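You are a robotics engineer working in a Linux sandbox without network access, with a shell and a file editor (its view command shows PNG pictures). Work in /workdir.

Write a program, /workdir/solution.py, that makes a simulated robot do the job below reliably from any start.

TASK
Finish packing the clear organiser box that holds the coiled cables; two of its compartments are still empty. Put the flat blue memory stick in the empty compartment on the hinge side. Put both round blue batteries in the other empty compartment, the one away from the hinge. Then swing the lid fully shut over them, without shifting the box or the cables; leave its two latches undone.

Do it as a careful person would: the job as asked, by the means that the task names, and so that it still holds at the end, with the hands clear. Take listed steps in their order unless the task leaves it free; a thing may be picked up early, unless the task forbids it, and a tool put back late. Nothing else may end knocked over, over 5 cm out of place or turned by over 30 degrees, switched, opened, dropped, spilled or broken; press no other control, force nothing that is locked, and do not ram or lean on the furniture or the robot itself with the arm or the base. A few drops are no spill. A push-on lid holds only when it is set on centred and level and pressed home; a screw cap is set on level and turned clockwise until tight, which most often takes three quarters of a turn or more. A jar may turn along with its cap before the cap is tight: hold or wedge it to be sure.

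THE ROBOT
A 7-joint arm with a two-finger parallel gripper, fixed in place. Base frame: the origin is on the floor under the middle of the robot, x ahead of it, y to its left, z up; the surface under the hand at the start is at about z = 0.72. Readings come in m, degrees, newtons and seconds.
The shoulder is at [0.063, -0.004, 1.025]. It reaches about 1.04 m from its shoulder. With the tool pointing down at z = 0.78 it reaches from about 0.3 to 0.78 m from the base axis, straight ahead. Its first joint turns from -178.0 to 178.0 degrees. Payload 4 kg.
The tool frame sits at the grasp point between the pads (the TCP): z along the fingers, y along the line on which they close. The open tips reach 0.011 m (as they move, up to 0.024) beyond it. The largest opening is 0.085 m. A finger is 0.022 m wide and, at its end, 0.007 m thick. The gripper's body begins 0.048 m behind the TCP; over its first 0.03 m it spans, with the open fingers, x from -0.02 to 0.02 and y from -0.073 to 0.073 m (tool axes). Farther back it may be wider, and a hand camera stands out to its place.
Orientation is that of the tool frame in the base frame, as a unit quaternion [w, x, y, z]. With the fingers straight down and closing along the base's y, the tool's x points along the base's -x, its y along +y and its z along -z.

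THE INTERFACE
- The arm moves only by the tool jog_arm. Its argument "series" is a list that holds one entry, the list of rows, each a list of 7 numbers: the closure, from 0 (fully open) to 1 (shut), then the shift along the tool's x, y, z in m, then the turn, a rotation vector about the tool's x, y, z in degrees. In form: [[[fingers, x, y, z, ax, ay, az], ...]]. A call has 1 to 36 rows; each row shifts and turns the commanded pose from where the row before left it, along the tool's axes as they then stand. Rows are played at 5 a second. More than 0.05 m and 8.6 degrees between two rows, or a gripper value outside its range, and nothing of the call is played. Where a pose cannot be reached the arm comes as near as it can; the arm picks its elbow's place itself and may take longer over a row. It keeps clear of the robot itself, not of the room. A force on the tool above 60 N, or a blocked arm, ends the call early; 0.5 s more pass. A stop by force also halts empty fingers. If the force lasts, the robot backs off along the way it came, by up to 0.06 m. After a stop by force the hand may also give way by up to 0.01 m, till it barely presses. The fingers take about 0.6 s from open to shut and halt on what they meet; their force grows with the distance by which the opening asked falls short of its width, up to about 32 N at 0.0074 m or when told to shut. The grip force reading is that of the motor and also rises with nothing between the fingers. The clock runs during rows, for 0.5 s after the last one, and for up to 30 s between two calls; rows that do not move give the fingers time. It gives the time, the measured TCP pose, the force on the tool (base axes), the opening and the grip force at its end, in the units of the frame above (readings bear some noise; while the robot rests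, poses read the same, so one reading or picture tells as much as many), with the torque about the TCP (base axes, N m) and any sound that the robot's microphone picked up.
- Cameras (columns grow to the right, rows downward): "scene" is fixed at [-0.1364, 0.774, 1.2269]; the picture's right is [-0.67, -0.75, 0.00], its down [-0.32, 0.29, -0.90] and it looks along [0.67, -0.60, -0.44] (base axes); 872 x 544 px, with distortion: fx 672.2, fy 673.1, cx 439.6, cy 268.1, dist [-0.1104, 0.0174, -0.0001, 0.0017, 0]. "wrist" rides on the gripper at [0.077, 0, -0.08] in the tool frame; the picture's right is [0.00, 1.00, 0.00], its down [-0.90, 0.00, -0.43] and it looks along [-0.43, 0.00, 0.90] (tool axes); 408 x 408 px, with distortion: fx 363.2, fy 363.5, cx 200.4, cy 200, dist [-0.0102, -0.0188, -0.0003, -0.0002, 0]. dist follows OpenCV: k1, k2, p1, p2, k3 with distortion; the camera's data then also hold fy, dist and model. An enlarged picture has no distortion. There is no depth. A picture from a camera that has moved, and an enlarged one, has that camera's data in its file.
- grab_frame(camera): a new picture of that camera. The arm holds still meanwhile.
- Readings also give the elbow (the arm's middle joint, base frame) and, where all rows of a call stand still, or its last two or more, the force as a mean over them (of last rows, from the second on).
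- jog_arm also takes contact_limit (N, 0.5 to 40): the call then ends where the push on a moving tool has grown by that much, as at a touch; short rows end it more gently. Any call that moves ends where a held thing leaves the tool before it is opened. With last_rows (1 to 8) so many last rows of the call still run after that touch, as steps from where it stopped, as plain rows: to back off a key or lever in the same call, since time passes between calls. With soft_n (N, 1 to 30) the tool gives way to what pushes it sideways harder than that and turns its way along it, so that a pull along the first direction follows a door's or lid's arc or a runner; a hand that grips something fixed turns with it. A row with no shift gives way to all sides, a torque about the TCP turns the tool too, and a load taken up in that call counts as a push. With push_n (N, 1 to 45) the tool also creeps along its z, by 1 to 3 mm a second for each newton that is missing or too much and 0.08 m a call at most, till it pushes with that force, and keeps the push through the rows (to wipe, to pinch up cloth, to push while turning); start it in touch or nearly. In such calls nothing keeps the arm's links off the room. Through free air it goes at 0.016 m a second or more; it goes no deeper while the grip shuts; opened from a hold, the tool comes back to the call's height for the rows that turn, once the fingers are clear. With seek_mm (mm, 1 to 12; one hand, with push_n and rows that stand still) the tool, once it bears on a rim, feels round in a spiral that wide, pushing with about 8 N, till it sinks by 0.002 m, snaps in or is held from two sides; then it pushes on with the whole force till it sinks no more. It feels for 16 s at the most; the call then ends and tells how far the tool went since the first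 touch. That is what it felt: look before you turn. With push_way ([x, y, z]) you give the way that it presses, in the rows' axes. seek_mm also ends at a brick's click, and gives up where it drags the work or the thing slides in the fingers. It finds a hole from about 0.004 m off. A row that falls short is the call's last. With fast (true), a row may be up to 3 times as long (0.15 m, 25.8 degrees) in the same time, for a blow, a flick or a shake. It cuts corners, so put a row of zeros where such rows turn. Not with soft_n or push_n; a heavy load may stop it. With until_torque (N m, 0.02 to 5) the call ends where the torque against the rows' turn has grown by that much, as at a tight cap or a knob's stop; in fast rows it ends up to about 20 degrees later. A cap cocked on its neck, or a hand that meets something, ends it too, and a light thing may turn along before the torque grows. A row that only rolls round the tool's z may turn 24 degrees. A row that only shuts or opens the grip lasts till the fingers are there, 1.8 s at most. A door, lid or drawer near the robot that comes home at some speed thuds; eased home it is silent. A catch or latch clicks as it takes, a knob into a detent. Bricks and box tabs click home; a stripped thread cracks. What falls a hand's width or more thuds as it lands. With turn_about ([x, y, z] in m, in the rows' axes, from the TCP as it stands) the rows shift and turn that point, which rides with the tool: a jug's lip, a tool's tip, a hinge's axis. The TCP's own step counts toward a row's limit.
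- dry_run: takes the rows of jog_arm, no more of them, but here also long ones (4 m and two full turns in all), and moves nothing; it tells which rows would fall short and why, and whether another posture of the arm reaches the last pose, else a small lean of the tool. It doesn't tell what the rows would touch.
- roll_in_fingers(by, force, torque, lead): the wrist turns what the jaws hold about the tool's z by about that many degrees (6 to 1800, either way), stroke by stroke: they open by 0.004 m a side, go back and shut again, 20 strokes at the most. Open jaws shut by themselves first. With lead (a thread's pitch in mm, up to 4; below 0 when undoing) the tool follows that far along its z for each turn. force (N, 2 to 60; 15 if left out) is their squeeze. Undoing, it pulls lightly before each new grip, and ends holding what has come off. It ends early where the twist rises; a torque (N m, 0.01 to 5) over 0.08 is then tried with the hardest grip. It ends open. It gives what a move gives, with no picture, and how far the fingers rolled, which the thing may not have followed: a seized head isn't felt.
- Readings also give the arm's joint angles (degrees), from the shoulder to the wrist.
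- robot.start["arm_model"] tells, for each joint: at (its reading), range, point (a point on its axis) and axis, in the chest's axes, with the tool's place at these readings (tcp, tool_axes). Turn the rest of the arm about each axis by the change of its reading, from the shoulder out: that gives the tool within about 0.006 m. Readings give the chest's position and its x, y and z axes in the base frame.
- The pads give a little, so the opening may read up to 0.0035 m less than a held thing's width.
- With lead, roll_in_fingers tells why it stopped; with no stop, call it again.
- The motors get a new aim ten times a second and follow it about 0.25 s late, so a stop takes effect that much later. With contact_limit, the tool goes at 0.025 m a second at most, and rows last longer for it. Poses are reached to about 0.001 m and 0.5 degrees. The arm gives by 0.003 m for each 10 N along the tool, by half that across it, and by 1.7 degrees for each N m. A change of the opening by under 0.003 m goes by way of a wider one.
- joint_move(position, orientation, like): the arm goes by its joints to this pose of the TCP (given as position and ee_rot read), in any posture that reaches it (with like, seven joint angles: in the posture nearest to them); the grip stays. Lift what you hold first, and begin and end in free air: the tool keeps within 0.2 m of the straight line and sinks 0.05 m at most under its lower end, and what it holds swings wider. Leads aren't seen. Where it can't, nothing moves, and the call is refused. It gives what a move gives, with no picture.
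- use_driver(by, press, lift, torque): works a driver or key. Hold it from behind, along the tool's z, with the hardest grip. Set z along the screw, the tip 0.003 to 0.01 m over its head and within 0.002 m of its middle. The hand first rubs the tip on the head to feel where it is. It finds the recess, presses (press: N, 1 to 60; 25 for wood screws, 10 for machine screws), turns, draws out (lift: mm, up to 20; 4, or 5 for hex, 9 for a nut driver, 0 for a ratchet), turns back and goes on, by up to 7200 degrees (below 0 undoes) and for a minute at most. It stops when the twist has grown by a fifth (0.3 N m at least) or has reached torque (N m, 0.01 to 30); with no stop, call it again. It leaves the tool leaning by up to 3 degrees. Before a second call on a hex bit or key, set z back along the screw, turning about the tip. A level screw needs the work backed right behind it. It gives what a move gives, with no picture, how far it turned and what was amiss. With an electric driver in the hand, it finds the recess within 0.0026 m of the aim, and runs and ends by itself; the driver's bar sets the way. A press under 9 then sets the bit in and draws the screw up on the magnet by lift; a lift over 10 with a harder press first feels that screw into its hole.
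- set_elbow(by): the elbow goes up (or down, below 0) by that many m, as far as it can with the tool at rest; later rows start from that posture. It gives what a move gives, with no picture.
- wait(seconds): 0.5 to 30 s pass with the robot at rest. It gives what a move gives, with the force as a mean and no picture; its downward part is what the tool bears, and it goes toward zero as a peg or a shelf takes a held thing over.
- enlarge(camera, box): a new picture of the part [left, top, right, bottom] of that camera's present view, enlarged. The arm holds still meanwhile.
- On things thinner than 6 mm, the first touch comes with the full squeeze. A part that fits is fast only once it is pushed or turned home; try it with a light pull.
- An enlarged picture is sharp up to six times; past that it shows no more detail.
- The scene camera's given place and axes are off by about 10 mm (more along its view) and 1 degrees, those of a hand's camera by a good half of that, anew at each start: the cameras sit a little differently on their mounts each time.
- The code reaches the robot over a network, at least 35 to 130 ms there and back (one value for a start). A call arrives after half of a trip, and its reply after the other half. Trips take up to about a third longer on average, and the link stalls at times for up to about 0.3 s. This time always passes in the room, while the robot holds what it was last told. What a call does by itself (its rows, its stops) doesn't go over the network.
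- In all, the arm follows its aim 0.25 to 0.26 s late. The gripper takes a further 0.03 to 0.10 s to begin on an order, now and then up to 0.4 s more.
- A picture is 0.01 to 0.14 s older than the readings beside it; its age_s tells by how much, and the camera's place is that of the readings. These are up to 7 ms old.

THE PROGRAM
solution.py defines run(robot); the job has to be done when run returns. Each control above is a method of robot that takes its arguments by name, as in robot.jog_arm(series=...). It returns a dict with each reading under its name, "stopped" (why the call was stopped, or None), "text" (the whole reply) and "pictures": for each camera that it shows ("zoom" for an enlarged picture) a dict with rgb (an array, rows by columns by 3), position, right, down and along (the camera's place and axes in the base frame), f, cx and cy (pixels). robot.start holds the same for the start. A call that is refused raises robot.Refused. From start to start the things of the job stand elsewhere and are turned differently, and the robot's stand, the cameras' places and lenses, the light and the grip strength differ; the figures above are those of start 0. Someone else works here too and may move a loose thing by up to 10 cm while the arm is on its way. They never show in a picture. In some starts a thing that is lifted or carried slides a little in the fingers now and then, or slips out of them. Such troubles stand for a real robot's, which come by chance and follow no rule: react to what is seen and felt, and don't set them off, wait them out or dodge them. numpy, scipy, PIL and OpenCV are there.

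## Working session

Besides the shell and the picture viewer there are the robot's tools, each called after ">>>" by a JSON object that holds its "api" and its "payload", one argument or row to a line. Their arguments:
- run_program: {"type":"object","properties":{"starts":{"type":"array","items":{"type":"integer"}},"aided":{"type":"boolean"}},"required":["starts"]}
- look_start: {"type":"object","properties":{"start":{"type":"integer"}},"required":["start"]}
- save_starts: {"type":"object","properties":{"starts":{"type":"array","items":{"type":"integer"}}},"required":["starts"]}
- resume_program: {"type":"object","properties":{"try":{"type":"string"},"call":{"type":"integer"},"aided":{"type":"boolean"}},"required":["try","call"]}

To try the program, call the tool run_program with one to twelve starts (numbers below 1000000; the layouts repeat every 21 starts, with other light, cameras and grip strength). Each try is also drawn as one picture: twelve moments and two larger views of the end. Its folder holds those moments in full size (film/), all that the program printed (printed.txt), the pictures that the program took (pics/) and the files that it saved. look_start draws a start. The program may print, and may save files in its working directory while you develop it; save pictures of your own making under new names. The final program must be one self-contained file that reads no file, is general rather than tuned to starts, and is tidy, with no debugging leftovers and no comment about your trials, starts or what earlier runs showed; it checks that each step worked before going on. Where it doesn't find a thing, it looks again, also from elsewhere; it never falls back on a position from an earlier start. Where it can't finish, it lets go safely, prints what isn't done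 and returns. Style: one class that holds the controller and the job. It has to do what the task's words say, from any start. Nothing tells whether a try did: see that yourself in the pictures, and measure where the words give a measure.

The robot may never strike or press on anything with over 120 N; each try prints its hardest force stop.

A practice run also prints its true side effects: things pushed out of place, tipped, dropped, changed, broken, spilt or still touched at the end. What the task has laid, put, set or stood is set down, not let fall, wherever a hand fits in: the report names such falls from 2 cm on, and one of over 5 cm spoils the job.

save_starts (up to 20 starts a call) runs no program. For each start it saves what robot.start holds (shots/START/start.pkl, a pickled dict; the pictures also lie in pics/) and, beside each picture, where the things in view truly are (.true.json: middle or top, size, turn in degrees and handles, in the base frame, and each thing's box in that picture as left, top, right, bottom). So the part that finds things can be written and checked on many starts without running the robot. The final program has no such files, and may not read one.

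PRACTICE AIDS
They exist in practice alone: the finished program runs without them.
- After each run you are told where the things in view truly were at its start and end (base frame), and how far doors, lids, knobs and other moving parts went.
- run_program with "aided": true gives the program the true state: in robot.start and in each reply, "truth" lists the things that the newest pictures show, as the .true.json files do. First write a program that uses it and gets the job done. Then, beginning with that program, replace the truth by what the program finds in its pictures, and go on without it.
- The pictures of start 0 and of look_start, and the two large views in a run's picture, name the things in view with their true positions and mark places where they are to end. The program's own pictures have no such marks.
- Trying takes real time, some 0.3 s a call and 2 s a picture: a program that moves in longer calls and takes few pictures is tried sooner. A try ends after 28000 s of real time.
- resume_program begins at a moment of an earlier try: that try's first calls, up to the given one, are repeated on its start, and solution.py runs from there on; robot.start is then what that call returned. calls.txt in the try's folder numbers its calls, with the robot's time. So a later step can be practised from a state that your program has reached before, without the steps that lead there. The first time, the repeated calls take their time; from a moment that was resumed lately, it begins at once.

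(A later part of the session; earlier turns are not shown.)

```bash
cd /workdir; cat runs/009_start3/dbg.txt; cat dev/wrap.py; cat dev/mk.sh
```

```text
[2] Traceback (most recent call last):
  File "solution.py", line 1116, in run
    job = Debug(spy); globals().get('custom', Debug.run)(job)
                      ~~~~~~~~~~~~~~~~~~~~~~~~~~~~~~~~~~^^^^^
  File "solution.py", line 1043, in run
    step()
    ~~~~^^
  File "solution.py", line 452, in find_box
    for target, pic in self.survey((0.58, 0.45, 0.68)):
                       ~~~~~~~~~~~^^^^^^^^^^^^^^^^^^^^
  File "solution.py", line 446, in survey
    self.fly(self.viewpoint(target, 0.53, 0, 25.5))
    ~~~~~~~~^^^^^^^^^^^^^^^^^^^^^^^^^^^^^^^^^^^^^^^
  File "solution.py", line 205, in fly
    if not self.follow(self.flight(goal), 0.049, 8.5, rest=2):
                       ~~~~~~~~~~~^^^^^^
  File "solution.py", line 202, in flight
    return [up] * low + [*self.sweep(up if low else self.tool, over), goal]
           ~~~~~^~~~~
TypeError: can't multiply sequence by non-int of type 'numpy.bool'



# ---------------- debug wrapper
import pickle, time, traceback
class Spy:
    def __init__(s, robot, log):
        s.r = robot; s.log = log; s.Refused = robot.Refused; s.start = robot.start; s.n = 0; s.truth = {}
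    def __getattr__(s, name):
        f = getattr(s.r, name)
        def g(**k):
            o = f(**k); s.n += 1
            if 'truth' in o and o.get('pictures'): s.last = o['truth']
            s.log.append((s.n, name, {a: b for a, b in k.items()}, o))
            extra = [l for l in o['text'].split('\n') if 'sound' in l.lower() or 'heard' in l.lower() or 'thud' in l or 'click' in l]
            if extra: s.say('SOUND', extra)
            if name == 'dry_run' and 'fall short' in o['text']: s.say('dry', o['text'][:160])
            if name == 'joint_move': s.say('JOINT_MOVE')
            if o.get('stopped') and 'as much as was asked' not in o['stopped']: s.say('STOP', o['stopped'][:150])
            return o
        return g
    def say(s, *a): s.lines.append(f'[{s.n}] ' + ' '.join(str(x) for x in a))
def mm(v): return np.round(np.asarray(v) * 1e3, 1).tolist()
def ang(f): return [round(float(a), 1) for a in Rotation.from_matrix(f[:3, :3]).as_euler('ZYX', degrees=True)]
class Debug(Packer):
    def say(s, *a): s.robot.say(*a)
    def inbox(s, f): g = np.linalg.inv(s.box) @ f; return mm(g[:3, 3]), ang(g)
    def snap(s, tag): s.robot.log.append((s.robot.n, 'state', tag, {k: v for k, v in s.__dict__.items() if k not in ('robot',)} | {'packed': {k: [tuple(t) for t in v] for k, v in s.packed.items()}, 'held': s.held and tuple(s.held)}))
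    def measure_box(s, *a):
        r = super().measure_box(*a); s.say('measure_box', r, r and (mm(s.box[:3, 3]), ang(s.box), s.lid, s.column, mm(s.mount))); s.snap('box'); return r
    def find_lid(s, *a):
        r = super().find_lid(*a); s.say('lid', np.round(r, 2)); return r
    def refresh_box(s, pic):
        b = s.box; r = super().refresh_box(pic); d = np.linalg.inv(b) @ s.box; s.say('refresh', r, mm(d[:3, 3]), ang(d)[0]); return r
    def fit_thing(s, views, kind, start, spread, offset=0.0):
        f, m = super().fit_thing(views, kind, start, spread, offset); d = np.linalg.inv(start) @ f
        s.say('  fit', len(views), kind, mm(d[:3, 3]), ang(d)[:2], 'misfit', mm(m)); return f, m
    def inspect(s, spot):
        r = super().inspect(spot); s.say('inspect', mm(spot[:2]), r[0] and (r[0].kind, mm(r[0].pose[:3, 3]), ang(r[0].pose))); return r
    def take_stock(s):
        super().take_stock(); s.say('STOCK', {k: [s.inbox(t.pose) for t in v] for k, v in s.packed.items()}); s.snap('stock')
    def plan_grasps(s, thing, wide):
        s.quiet = True; t = time.time(); r = super().plan_grasps(thing, wide); s.quiet = False
        if r: g = np.linalg.inv(thing.pose) @ r[0][0]; s.say('grasp', mm(g[:3, 3]), ang(g), mm(r[0][1]), 'n', len(r), 't', round(time.time() - t, 1))
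        return r
    def plan_release(s, kind, in_hand):
        c, tool = super().plan_release(kind, in_hand)
        if not getattr(s, 'quiet', 0):
            w, l = s.gaps(apply(tool, s.hand(SHAPES[kind].width + 0.004))); b = s.gaps(apply(tool @ in_hand, s.surface(kind)))[0]
            s.say('release', round(c, 2), s.inbox(tool @ in_hand), 'tool', s.inbox(tool)[1], 'gaps', mm([w.min(), l.min(), b.min()])); s.rel = tool
        return c, tool
    def pick(s, *a):
        s.snap('pick'); r = super().pick(*a); s.say('PICK', r, s.reading['grip_width'], s.reading['joint angles'], 't', s.reading['clock']); s.snap('picked'); return r
    def place(s):
        r = super().place(); s.say('PLACE', r, s.reading['joint angles']); s.snap('placed'); return r
    def lower(s, goal, *a):
        r = super().lower(goal, *a); s.say('  lower', r, mm((s.tool - goal)[:3, 3]), s.reading['grip_width']); return r
    def press_lid(s):
        r = super().press_lid(); s.say('PRESS', r); return r
    def swing_lid(s):
        s.snap('swing'); super().swing_lid(); s.say('SWUNG', s.reading['joint angles'])
def run(robot):
    log = []; spy = Spy(robot, log); spy.lines = []
    try:
        job = Debug(spy); globals().get('custom', Debug.run)(job)
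    except Exception:
        spy.say(traceback.format_exc()); print('CRASH')
    finally:
        open('dbg.txt', 'w').write('\n'.join(spy.lines) + '\n'); pickle.dump(log, open('log.pkl', 'wb'))
#!/bin/bash
cd /workdir; cat dev/main.py dev/wrap.py "$@" > solution.py; python3 -m py_compile solution.py
```

```bash
cd /workdir; sed -n 1,470p dev/main.py
```

```text
"""Pack a memory stick and two batteries into the clear organiser box, then ease its lid shut.

Poses are 4 x 4 matrices; lengths are in metres and angles in degrees.
Box frame: origin on the table under the middle of the box, x along the hinge, y towards the hinge.
Thing frame: origin in the middle of the thing, x towards its metal end, z up.
"""
import itertools
from collections import namedtuple

import cv2
import numpy as np
from scipy.ndimage import gaussian_filter1d, map_coordinates
from scipy.optimize import least_squares
from scipy.spatial.transform import Rotation

TABLE_Z = 0.72
CRUISE = 0.215                                     # height of the TCP over the table that clears the open lid

RIM_X, RIM_Y, RIM_Z = 0.1006, 0.0631, 0.027        # middle lines of the box's rim
WEB_X, WEB_Z = 0.0338, 0.026                       # top of its dividers
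FOOT_X, FOOT_Y, FOOT_Z = 0.0884, 0.0509, 0.001     # the thin ridge in its floor
FLOOR_Z = 0.002
COLUMNS = (-0.0668, 0.0, 0.0668)                   # middles of the compartments
ROWS = {"stick": 0.0314, "battery": -0.0314}
CELL_X, CELL_Y = 0.0315, 0.030                     # half of a compartment's free width
HINGE_Y, LID_LENGTH, LID_THICKNESS, LATCH_LENGTH = 0.0657, 0.130, 0.007, 0.017

Shape = namedtuple("Shape", "length width height bevel metal")
SHAPES = {"stick": Shape(0.058, 0.018, 0.009, 0.003, 0.0135),
          "battery": Shape(0.050, 0.0143, 0.0143, 0.00715, 0.0115)}
Thing = namedtuple("Thing", "kind pose")
Hold = namedtuple("Hold", "kind pose width offset")
DIRECTIONS = np.stack([np.cos(np.arange(36) * np.pi / 18), np.sin(np.arange(36) * np.pi / 18)])


class Trouble(Exception):
    """The job cannot go on."""


def pose(at=(0, 0, 0), yaw=0, pitch=0, roll=0):
    """A pose, or a stack of them, from a place and turns about z, then y, then x."""
    angles = np.stack(np.broadcast_arrays(yaw, pitch, roll), -1)
    spin = Rotation.from_euler("ZYX", angles, degrees=True).as_matrix()
    result = np.zeros(np.broadcast_shapes(spin.shape[:-2], np.shape(at)[:-1]) + (4, 4))
    result[..., :3, :3], result[..., :3, 3], result[..., 3, 3] = spin, at, 1
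    return result


def hand_pose(at=(0, 0, 0), yaw=0, lean=0):
    """The tool pointing down with its camera side towards yaw, the fingertips leaning that way by lean."""
    return pose(at, yaw, -lean, 180)


def apply(frame, points):
    return points @ np.swapaxes(frame[..., :3, :3], -1, -2) + (frame[:3, 3] if frame.ndim == 2 else frame[:, None, :3, 3])


def shifted(frame, by):
    return pose(by) @ frame


def raised(frame, height):
    return shifted(frame, (0, 0, height))


def angle_between(first, second):
    return np.degrees(Rotation.from_matrix(first[:3, :3].T @ second[:3, :3]).magnitude())


def shortfall(gaps, wanted, unit):
    """A cost that grows with the square of the worst lack of clearance along the last axis."""
    return ((np.maximum(wanted - gaps, 0) / unit) ** 8).sum(-1) ** 0.25


class Packer:
    def __init__(self, robot):
        self.robot = robot
        self.take(robot.start)
        self.closure = 0.0
        self.mount = np.zeros(6)      # error of the hand camera's stated place and turn
        self.table = TABLE_Z
        self.box = None
        self.lid = 90.0
        self.column = None
        self.spots = []               # places where something blue was seen
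        self.packed = {"stick": [], "battery": []}
        self.held = None
        model = robot.start["arm_model"]
        joints = np.array(model["point"])
        self.shoulder = np.array(robot.start["chest position"]) + [*joints[0, :2], joints[1, 2]]
        self.links = np.linalg.norm(np.diff([joints[1], joints[3], joints[5], model["tcp"]], axis=0), axis=1)

    # ------------------------------------------------------------------ moving the arm

    def take(self, reply):
        self.reading = reply
        self.tool = pose(reply["position"])
        self.tool[:3, :3] = Rotation.from_quat(np.roll(reply["ee_rot"], -1)).as_matrix()
        return reply

    def rows(self, poses, step, turn):
        rows, here = [], self.tool
        for goal in poses:
            move = np.linalg.inv(here) @ goal
            spin = Rotation.from_matrix(move[:3, :3]).as_rotvec(degrees=True)
            count = int(np.ceil(max(np.linalg.norm(move[:3, 3]) / step, np.linalg.norm(spin) / turn, 1)))
            for index in range(count):
                shift = Rotation.from_rotvec(-spin * index / count, degrees=True).apply(move[:3, 3] / count)
                rows.append([self.closure, *map(float, shift), *map(float, spin / count)])
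            here = goal
        return rows

    def follow(self, poses, step=0.04, turn=8.0, rest=0, **options):
        """Moves through the poses; tells whether it got to the end without a stop."""
        rows = self.rows(poses, step, turn) + [[self.closure] + [0.0] * 6] * rest
        for first in range(0, len(rows), 36):
            if self.take(self.robot.jog_arm(series=[rows[first:first + 36]], **options))["stopped"]:
                return False
        return True

    def settle(self, goal):
        for _ in range(3):
            if np.linalg.norm(goal[:3, 3] - self.tool[:3, 3]) < 0.0007:
                break
            self.follow([goal], 0.005, rest=1)

    def lower(self, goal, step=0.002, limit=3.0):
        """Goes to the goal in short stages, each from the measured pose; tells whether it touched something."""
        start = self.tool[:3, 3] - goal[:3, 3]
        stages = int(np.ceil(max(abs(start[2]) / (5 * step), 1)))
        return not all(self.follow([raised(goal, start[2] * (1 - stage / stages))], step, contact_limit=limit)
                       for stage in range(1, stages + 1))

    def grip(self, width):
        self.closure = float(np.clip(1 - width / 0.0852, 0, 1))
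        self.follow([], rest=1)

    def wrist(self, poses):
        """Reach from shoulder to wrist, and the angles of the last two joints, with the elbow up."""
        upper, fore, hand = self.links
        side, along = poses[..., :3, 0], poses[..., :3, 2]
        arm = poses[..., :3, 3] - hand * along - self.shoulder
        reach = np.linalg.norm(arm, axis=-1)
        heading = np.arctan2(arm[..., 1], arm[..., 0])
        slope = np.arcsin(arm[..., 2] / reach) - np.arccos(np.clip((fore ** 2 + reach ** 2 - upper ** 2) / (2 * fore * reach), -1, 1))
        forearm = np.stack([np.cos(slope) * np.cos(heading), np.cos(slope) * np.sin(heading), np.sin(slope)], -1)
        axis = np.cross(forearm, along)
        sign = np.where(axis[..., 1] * np.cos(heading) >= axis[..., 0] * np.sin(heading), 1, -1)
        bend = sign * np.arctan2(np.linalg.norm(axis, axis=-1), (forearm * along).sum(-1))
        axis = axis * sign[..., None]
        roll = np.arctan2((side * axis).sum(-1), (side * np.cross(along, axis)).sum(-1))
        return reach, np.degrees(bend), np.degrees(roll)

    def strain(self, poses):
        """A cost for poses near the ends of the arm's reach and joints, or with the wrist nearly straight."""
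        reach, bend, roll = self.wrist(poses)
        full = self.links[0] + self.links[1]
        excess = ((reach - full + 0.03) / 0.012, (0.29 - reach) / 0.02, (np.abs(roll) - 150) / 12,
                  (bend - 100) / 8, np.minimum((25 - bend) / 15, 2.5))
        return sum(np.maximum(part, 0) ** 2 for part in excess)

    def attitude(self, frame, joint):
        """Heading from the shoulder, lean and roll of a pose; the roll is on the same turn as the last joint."""
        heading = np.degrees(np.arctan2(*(frame[:3, 3] - self.shoulder)[1::-1]))
        spin = (pose(yaw=-heading) @ frame)[:3, :3]
        axis = np.cross([0, 0, -1], spin[:, 2])
        lean = axis / max(np.linalg.norm(axis), 1e-9) * np.arccos(np.clip(-spin[2, 2], -1, 1))
        roll = np.degrees(np.arctan2(*Rotation.from_rotvec(-lean).apply(spin[:, 0])[1::-1]))
        return np.r_[lean, roll + 360 * np.round((joint - roll) / 360)]

    def sweep(self, start, goal, step=0.035, turn=7.0):
        """Poses on the straight line between two poses, rolling the way round that the last joint allows."""
        joint = self.reading["joint angles"][6] if start is self.tool else self.wrist(start)[2]
        first, last = self.attitude(start, joint), self.attitude(goal, self.wrist(goal)[2])
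        travel = goal[:3, 3] - start[:3, 3]
        swing = max(abs(last[3] - first[3]), angle_between(start, goal))
        share = np.linspace(0, 1, int(max(np.linalg.norm(travel) / step, swing / turn)) + 2)[1:, None]
        places, mix = start[:3, 3] + share * travel, first + share * (last - first)
        lean = pose(np.zeros_like(places))
        lean[:, :3, :3] = Rotation.from_rotvec(mix[:, :3]).as_matrix()
        heading = np.degrees(np.arctan2(places[:, 1] - self.shoulder[1], places[:, 0] - self.shoulder[0]))
        return pose(places, heading) @ lean @ hand_pose(yaw=mix[:, 3])

    def reachable(self, poses):
        chosen = [poses[index] for index in np.unique(np.linspace(0, len(poses) - 1, 36).round().astype(int))]
        try:
            return "fall short" not in self.robot.dry_run(series=[self.rows(chosen, 4.0, 360.0)])["text"]
        except self.robot.Refused:
            return False

    def cruising(self, frame):
        """The pose lifted clear of the open lid, and drawn in as far as the arm needs for that."""
        frame = raised(frame, max(self.table + CRUISE - frame[2, 3], 0))
        arm = frame[:3, 3] - self.links[2] * frame[:3, 2] - self.shoulder
        spare = np.sqrt(max((self.links[0] + self.links[1] - 0.02) ** 2 - arm[2] ** 2, 0)) / np.hypot(*arm[:2])
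        return shifted(frame, [*(arm[:2] * min(spare - 1, 0)), 0])

    def flight(self, goal):
        """The way of the empty hand to the goal: up, across over the lid, and down."""
        up, over = self.cruising(self.tool), self.cruising(goal)
        low = self.tool[2, 3] < up[2, 3] - 0.003
        return [up] * low + [*self.sweep(up if low else self.tool, over), goal]

    def fly(self, goal):
        if not self.follow(self.flight(goal), 0.049, 8.5, rest=2):
            raise Trouble("the arm was stopped on its way: " + self.reading["stopped"])
        if np.linalg.norm(goal[:3, 3] - self.tool[:3, 3]) > 0.015 or angle_between(goal, self.tool) > 4:
            self.unwind(goal)

    def unwind(self, goal):
        """Brings an arm that has run into a joint's end to the goal with its elbow up."""
        over = raised(self.cruising(goal), 0.06)
        _, bend, roll = self.wrist(over)
        heading = np.degrees(np.arctan2(*(over[:3, 3] - self.shoulder)[1::-1]))
        self.follow([raised(self.tool, max(over[2, 3] - self.tool[2, 3], 0))])
        self.take(self.robot.joint_move(position=over[:3, 3].tolist(),
                                        orientation=np.roll(Rotation.from_matrix(over[:3, :3]).as_quat(), 1).tolist(),
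                                        like=[float(angle) for angle in (heading, 35, 0, 85, 0, bend, roll)]))
        self.follow([self.cruising(goal), goal], rest=2)

    # ------------------------------------------------------------------ cameras

    def picture(self, camera="wrist"):
        return dict(self.robot.grab_frame(camera=camera)["pictures"][camera], fixed=camera == "scene")

    def close_up(self, wide, points):
        """An enlarged picture of the part of the present view that holds the points."""
        pixels = self.project(wide, points)
        size = wide["rgb"].shape[0]
        half = np.clip(np.ptp(pixels, axis=0).max() / 2, size / 12, size / 2 - 4)
        middle = np.clip((pixels.max(0) + pixels.min(0)) / 2, half, size - half)
        return self.robot.enlarge(camera="wrist", box=[int(edge) for edge in (*(middle - half), *(middle + half))])["pictures"]["zoom"]

    def camera(self, pic):
        axes = np.column_stack([pic["right"], pic["down"], pic["along"]])
        if pic.get("fixed"):
            return pic["position"], axes
        return pic["position"] + axes @ self.mount[:3], axes @ Rotation.from_rotvec(self.mount[3:]).as_matrix()

    def project(self, pic, points):
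        origin, axes = self.camera(pic)
        local = (points - origin) @ axes
        x, y = np.moveaxis(local[..., :2] / np.maximum(local[..., 2:], 1e-3), -1, 0)
        if "dist" in pic:
            k1, k2, p1, p2, _ = pic["dist"]
            r = np.minimum(x * x + y * y, 1.0)
            k = 1 + k1 * r + k2 * r * r
            x, y = x * k + 2 * p1 * x * y + p2 * (r + 2 * x * x), y * k + p1 * (r + 2 * y * y) + 2 * p2 * x * y
        return np.stack([pic["f"] * x + pic["cx"], pic.get("fy", pic["f"]) * y + pic["cy"]], -1)

    def on_plane(self, pic, pixels, height):
        origin, axes = self.camera(pic)
        flat = (np.reshape(pixels, (-1, 2)) - [pic["cx"], pic["cy"]]) / [pic["f"], pic.get("fy", pic["f"])]
        if "dist" in pic and len(flat):
            flat = cv2.undistortPoints(flat[:, None], np.eye(3), np.array(pic["dist"], float))[:, 0]
        rays = np.column_stack([flat, np.ones(len(flat))]) @ axes.T
        return origin + rays * ((height - origin[2]) / np.minimum(rays[:, 2], -1e-3))[:, None]

    def sample(self, pic, image, points):
        """The image's values where the points show, and whether they are in view."""
        pixels = self.project(pic, points).astype(np.float32)
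        grid = pixels.reshape(-1, pixels.shape[-2], 2)
        values = cv2.remap(image, grid[..., 0], grid[..., 1], cv2.INTER_LINEAR, borderMode=cv2.BORDER_REPLICATE)
        return values.reshape(pixels.shape[:-1]), np.all((pixels > 1) & (pixels < np.array(image.shape[::-1]) - 2), -1)

    def region(self, pic, points):
        mask = np.zeros(pic["rgb"].shape[:2], np.uint8)
        cv2.fillConvexPoly(mask, cv2.convexHull(self.project(pic, points).clip(-5000, 5000).round().astype(np.int32)), 1)
        return mask > 0

    @staticmethod
    def shade(pic):
        return np.log(pic["rgb"].astype(np.float32).mean(2) + 12)

    @staticmethod
    def corners(low, high):
        return np.array(list(itertools.product(*zip(low, high))))

    @staticmethod
    def grid(reach, cell):
        ticks = np.arange(-reach, reach, cell)
        return np.stack([*np.meshgrid(ticks, ticks), np.zeros((len(ticks), len(ticks)))], -1)

    def viewpoint(self, target, distance, roll, lean):
        """The tool's pose from which the hand camera has the target in the middle of its picture."""
        frame = hand_pose(target, np.degrees(np.arctan2(*(target - self.shoulder)[1::-1])) + roll, lean)
        return frame @ pose(np.array([-0.077, 0, 0.08]) - distance * np.array([-0.431, 0, 0.902]))

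    def look_down(self, target, height=0.325):
        """Puts the hand camera straight over the target."""
        heading = np.degrees(np.arctan2(*(target - self.shoulder)[1::-1]))
        rolls, leans = np.array(list(itertools.product(range(-135, 136, 45), (25.5, 14.0)))).T
        options = hand_pose([*target[:2], self.table + height], heading + rolls, leans) @ pose((-0.077, 0, 0.08))
        cost = self.strain(options) + np.abs(rolls - self.reading["joint angles"][6]) / 400 + (leans < 20) * 0.3
        if cost.min() > 8:
            return False
        self.fly(options[np.argmin(cost)])
        return True

    # ------------------------------------------------------------------ finding the box

    def match_box(self, pic, centre, reach, yaws, heights, cell):
        """Searches the picture for the grid of the box's rim and dividers; gives a score up to 1 and a pose."""
        shade, plane, gap = self.shade(pic), self.grid(reach, cell), max(2, round(0.003 / cell))
        best = (0.0, None)
        for height, yaw in itertools.product(heights, yaws):
            points = apply(pose([*centre[:2], self.table + RIM_Z + height], yaw), plane)
            top, seen = self.sample(pic, shade, points)
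            score = 0
            for axis, half, places in ((0, RIM_X, (-RIM_Y, 0, RIM_Y)), (1, RIM_Y, (-RIM_X, -WEB_X, WEB_X, RIM_X))):
                smooth = gaussian_filter1d(top, 0.004 / cell, 1 - axis)
                ridge = np.tanh((smooth - (np.roll(smooth, gap, axis) + np.roll(smooth, -gap, axis)) / 2) / 0.08) * seen
                size = 2 * round(0.92 * half / cell) + 1
                line = cv2.blur(ridge, (1, size) if axis else (size, 1), borderType=cv2.BORDER_CONSTANT)
                line = np.sqrt(np.maximum(line, 0) + 0.01)
                line = (line + cv2.dilate(line, np.ones((1, 3) if axis else (3, 1)))) / 2
                score = score + sum(np.roll(line, -round(place / cell), axis) for place in places) / 7
            at = np.unravel_index(np.argmax(score), score.shape)
            if score[at] > best[0]:
                best = (float(score[at]), pose(points[at] - [0, 0, RIM_Z], yaw))
        return best

    def find_lines(self, pic, box, window):
        """Points on the box's thin bright lines: their pixels, and rows of x, y, z, crossing axis and width."""
        lines = []
        for y, z, half, width in ((RIM_Y, RIM_Z, RIM_X, 0.0022), (0, WEB_Z, RIM_X, 0.0017), (FOOT_Y, FOOT_Z, FOOT_X, 0.0014)):
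            lines += [(x, side, z, 1, width) for side in {-y, y} for x in np.linspace(0.012 - half, half - 0.012, 24)]
        for x, z, half, width in ((RIM_X, RIM_Z, RIM_Y, 0.0022), (WEB_X, WEB_Z, RIM_Y, 0.0017), (FOOT_X, FOOT_Z, FOOT_Y, 0.0014)):
            lines += [(side, y, z, 0, width) for side in (-x, x) for y in np.linspace(0.012 - half, half - 0.012, 16)]
        lines, step = np.array(lines), 0.0002
        across, along = np.eye(3)[lines[:, 3].astype(int)], np.eye(3)[1 - lines[:, 3].astype(int)]
        offsets = np.arange(-40, 41) * step
        local = (lines[:, None, None, :3] + across[:, None, None] * offsets[:, None, None]
                 + along[:, None, None] * np.linspace(-0.0035, 0.0035, 9)[:, None])
        values, seen = self.sample(pic, self.shade(pic), apply(box, local))
        profile = gaussian_filter1d(values.mean(2), 1.5, 1)
        index, gap = np.arange(len(offsets)), np.round(lines[:, 4:] / step).astype(int)
        ridge = np.minimum(*(profile - np.take_along_axis(profile, np.clip(index + side * gap, 0, index[-1]), 1) for side in (-1, 1)))
        ridge = np.where(np.abs(offsets) <= window, ridge, -1)
        found = offsets[np.argmax(ridge, 1)]
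        good = (ridge.max(1) > 0.035) & seen.all((1, 2)) & (np.abs(found) < window - step)
        return self.project(pic, apply(box, lines[:, :3] + across * found[:, None]))[good], lines[good]

    def line_errors(self, pic, pixels, lines, box):
        local = apply(np.linalg.inv(box), self.on_plane(pic, pixels, box[2, 3] + lines[:, 2]))
        return (local - lines[:, :3])[np.arange(len(lines)), lines[:, 3].astype(int)]

    def fit_box(self, pics, guesses, calibrate):
        """Fits the box's pose, and with calibrate the camera's mount too; gives it and the marks that agree."""
        start = shifted(guesses[0], (0, 0, self.table - guesses[0][2, 3]))
        spread = np.array([0.02, 0.02, 0.002, 5] + [0.006, 0.006, 0.008, 0.012, 0.012, 0.012] * calibrate)
        state = np.r_[np.zeros(4), self.mount][:len(spread)] / spread

        def unpack(state):
            values = state * spread
            if calibrate:
                self.mount = values[4:]
            return start @ pose(values[:3], values[3])

        def misfit(state):
            box = unpack(state)
            return np.concatenate([self.line_errors(pic, *mark, box) for pic, mark in zip(pics, marks)])

        def cost(state):
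            error = misfit(state) / 0.0004
            return np.r_[0.25 * np.sign(error) * np.sqrt(2 * np.hypot(1, error) - 2), state]

        for window in (0.003, 0.002, 0.0014):
            marks = [self.find_lines(pic, guess, window) for pic, guess in zip(pics, guesses)]
            state = least_squares(cost, state).x
            guesses = [unpack(state)] * len(pics)
        return guesses[0], np.concatenate([lines for _, lines in marks])[np.abs(misfit(state)) < 0.0005]

    def refresh_box(self, pic):
        """Corrects the box's pose from one picture; tells whether the box is still about where it was."""
        box, lines = self.fit_box([pic], [self.box], False)
        if min((lines[:, 3] == axis).sum() for axis in (0, 1)) < 14:
            return False
        self.box = box
        return True

    def lid_frame(self, box, angle):
        """Origin in the middle of the hinge, y from the lid's free edge to the hinge, z out of its top."""
        return box @ pose((0, HINGE_Y, RIM_Z), roll=-angle)

    def find_lid(self, pics, box):
        """How clearly the outline of a raised lid shows at the box's hinge side, and at what angle."""
        angles = np.arange(40.0, 140.0)
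        outline = np.array([(x, 0.001 - LID_LENGTH, 0.001) for x in np.linspace(-0.09, 0.09, 30)]
                           + [(x, -y, 0.001) for x in (-RIM_X, RIM_X) for y in np.linspace(0.02, 0.12, 25)])
        points = apply(self.lid_frame(box, angles), outline)
        total, count = 0, 0
        for pic in pics:
            ridge = cv2.morphologyEx(cv2.GaussianBlur(self.shade(pic), (0, 0), 0.8), cv2.MORPH_TOPHAT, np.ones((9, 9)))
            values, seen = self.sample(pic, np.tanh(ridge / 0.12), points)
            total, count = total + (values * seen).sum(1), count + seen.sum(1)
        score = total / (count + 20)
        return float(score.max() - np.median(score)), float(angles[np.argmax(score)])

    def empty_column(self, pics):
        """The middle of the pair of compartments with the plainest floors."""
        cells = np.array([[(x, y, 0.008) for y in ROWS.values()] for x in COLUMNS])
        points = apply(self.box, cells[:, :, None, None] + self.grid(0.018, 0.001))
        busy = np.median([self.sample(pic, self.shade(pic), points)[0].std((2, 3)) for pic in pics], 0)
        return COLUMNS[int(np.argmin(busy.sum(1)))]

    def measure_box(self, guess, overview):
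        """Looks at a supposed box from all round; calibrates the camera on it and finds its hinge side."""
        pics, guesses = [], []
        views = [(0, 22), (60, 5), (130, 12), (-60, 12), (-130, 0)]
        for roll, lean in views:
            self.fly(self.viewpoint(guess[:3, 3] + [0, 0, 0.02], 0.315, roll, lean))
            pic = self.robot.enlarge(camera="wrist", box=[20, 20, 388, 388])["pictures"]["zoom"]
            yaw = np.degrees(np.arctan2(guess[1, 0], guess[0, 0]))
            if not pics:
                score, found = self.match_box(pic, guess[:3, 3], 0.22, yaw + np.arange(-6, 7, 2), (-0.01, 0, 0.01), 0.002)
                if score < 0.68:
                    return False
                guess, yaw = raised(found, self.table - found[2, 3]), np.degrees(np.arctan2(found[1, 0], found[0, 0]))
            score, found = self.match_box(pic, guess[:3, 3], 0.14, yaw + np.arange(-2, 3), np.arange(-0.024, 0.025, 0.006), 0.001)
            if score > 0.75:
                pics.append(pic)
                guesses.append(found)
        if len(pics) < 4:
            return False
        box, lines = self.fit_box(pics, guesses, True)
        if len(lines) < 80 * len(pics):
            return False
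        sides = [box, box @ pose(yaw=180)]
        lids = [self.find_lid(pics + overview, side) for side in sides]
        side = int(lids[1] > lids[0])
        self.box, self.lid, self.table = sides[side], lids[side][1], box[2, 3]
        if self.column is None:
            self.column = self.empty_column(pics)
        return True

    def survey(self, radii=(0.58,)):
        """Yields pictures of the table from high up, beginning where blue things show to the scene camera."""
        self.grip(1)
        self.note_spots(self.picture("scene"))
        seen = np.mean(self.spots, 0) if self.spots else self.tool[:3, 3]
        middle = np.degrees(np.arctan2(*(seen - self.shoulder)[1::-1]))
        for radius, offset in itertools.product(radii, (0, 30, 60, -30, -60, 90, -90)):
            if abs(middle + offset) < 112:
                target = apply(pose([*self.shoulder[:2], self.table], middle + offset), np.array([radius, 0, 0]))
                self.fly(self.viewpoint(target, 0.53, 0, 25.5))
                pic = self.picture()
                self.note_spots(pic)
                yield target, pic

    def find_box(self):
        for target, pic in self.survey((0.58, 0.45, 0.68)):
            score, guess = self.match_box(pic, target, 0.36, np.arange(-90, 90, 2.5), (0,), 0.002)
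            if score > 0.62 and self.measure_box(guess, [pic]):
                return
        raise Trouble("the box was not found")

    # ------------------------------------------------------------------ finding the blue things

    @staticmethod
    def surface(kind, blue_only=False):
        """Points on a thing, or on its blue part, in the thing's frame."""
        shape = SHAPES[kind]
        ring = np.column_stack([np.cos(np.arange(16) * np.pi / 8), np.sin(np.arange(16) * np.pi / 8)])
        ring = np.sign(ring.round(6)) * (np.array([shape.width, shape.height]) / 2 - shape.bevel) + ring * shape.bevel
        tail, neck, tip = -shape.length / 2, shape.length / 2 - shape.metal, shape.length / 2
        if kind == "stick":
            slices = [(tail, 0.7), (tail + 0.0027, 1), (neck - 0.0027, 1), (neck, 0.7), (tip, 0.7)]
        else:
            slices = [(tail + 0.0003, 1), (neck, 1), (tip, 1)]
```

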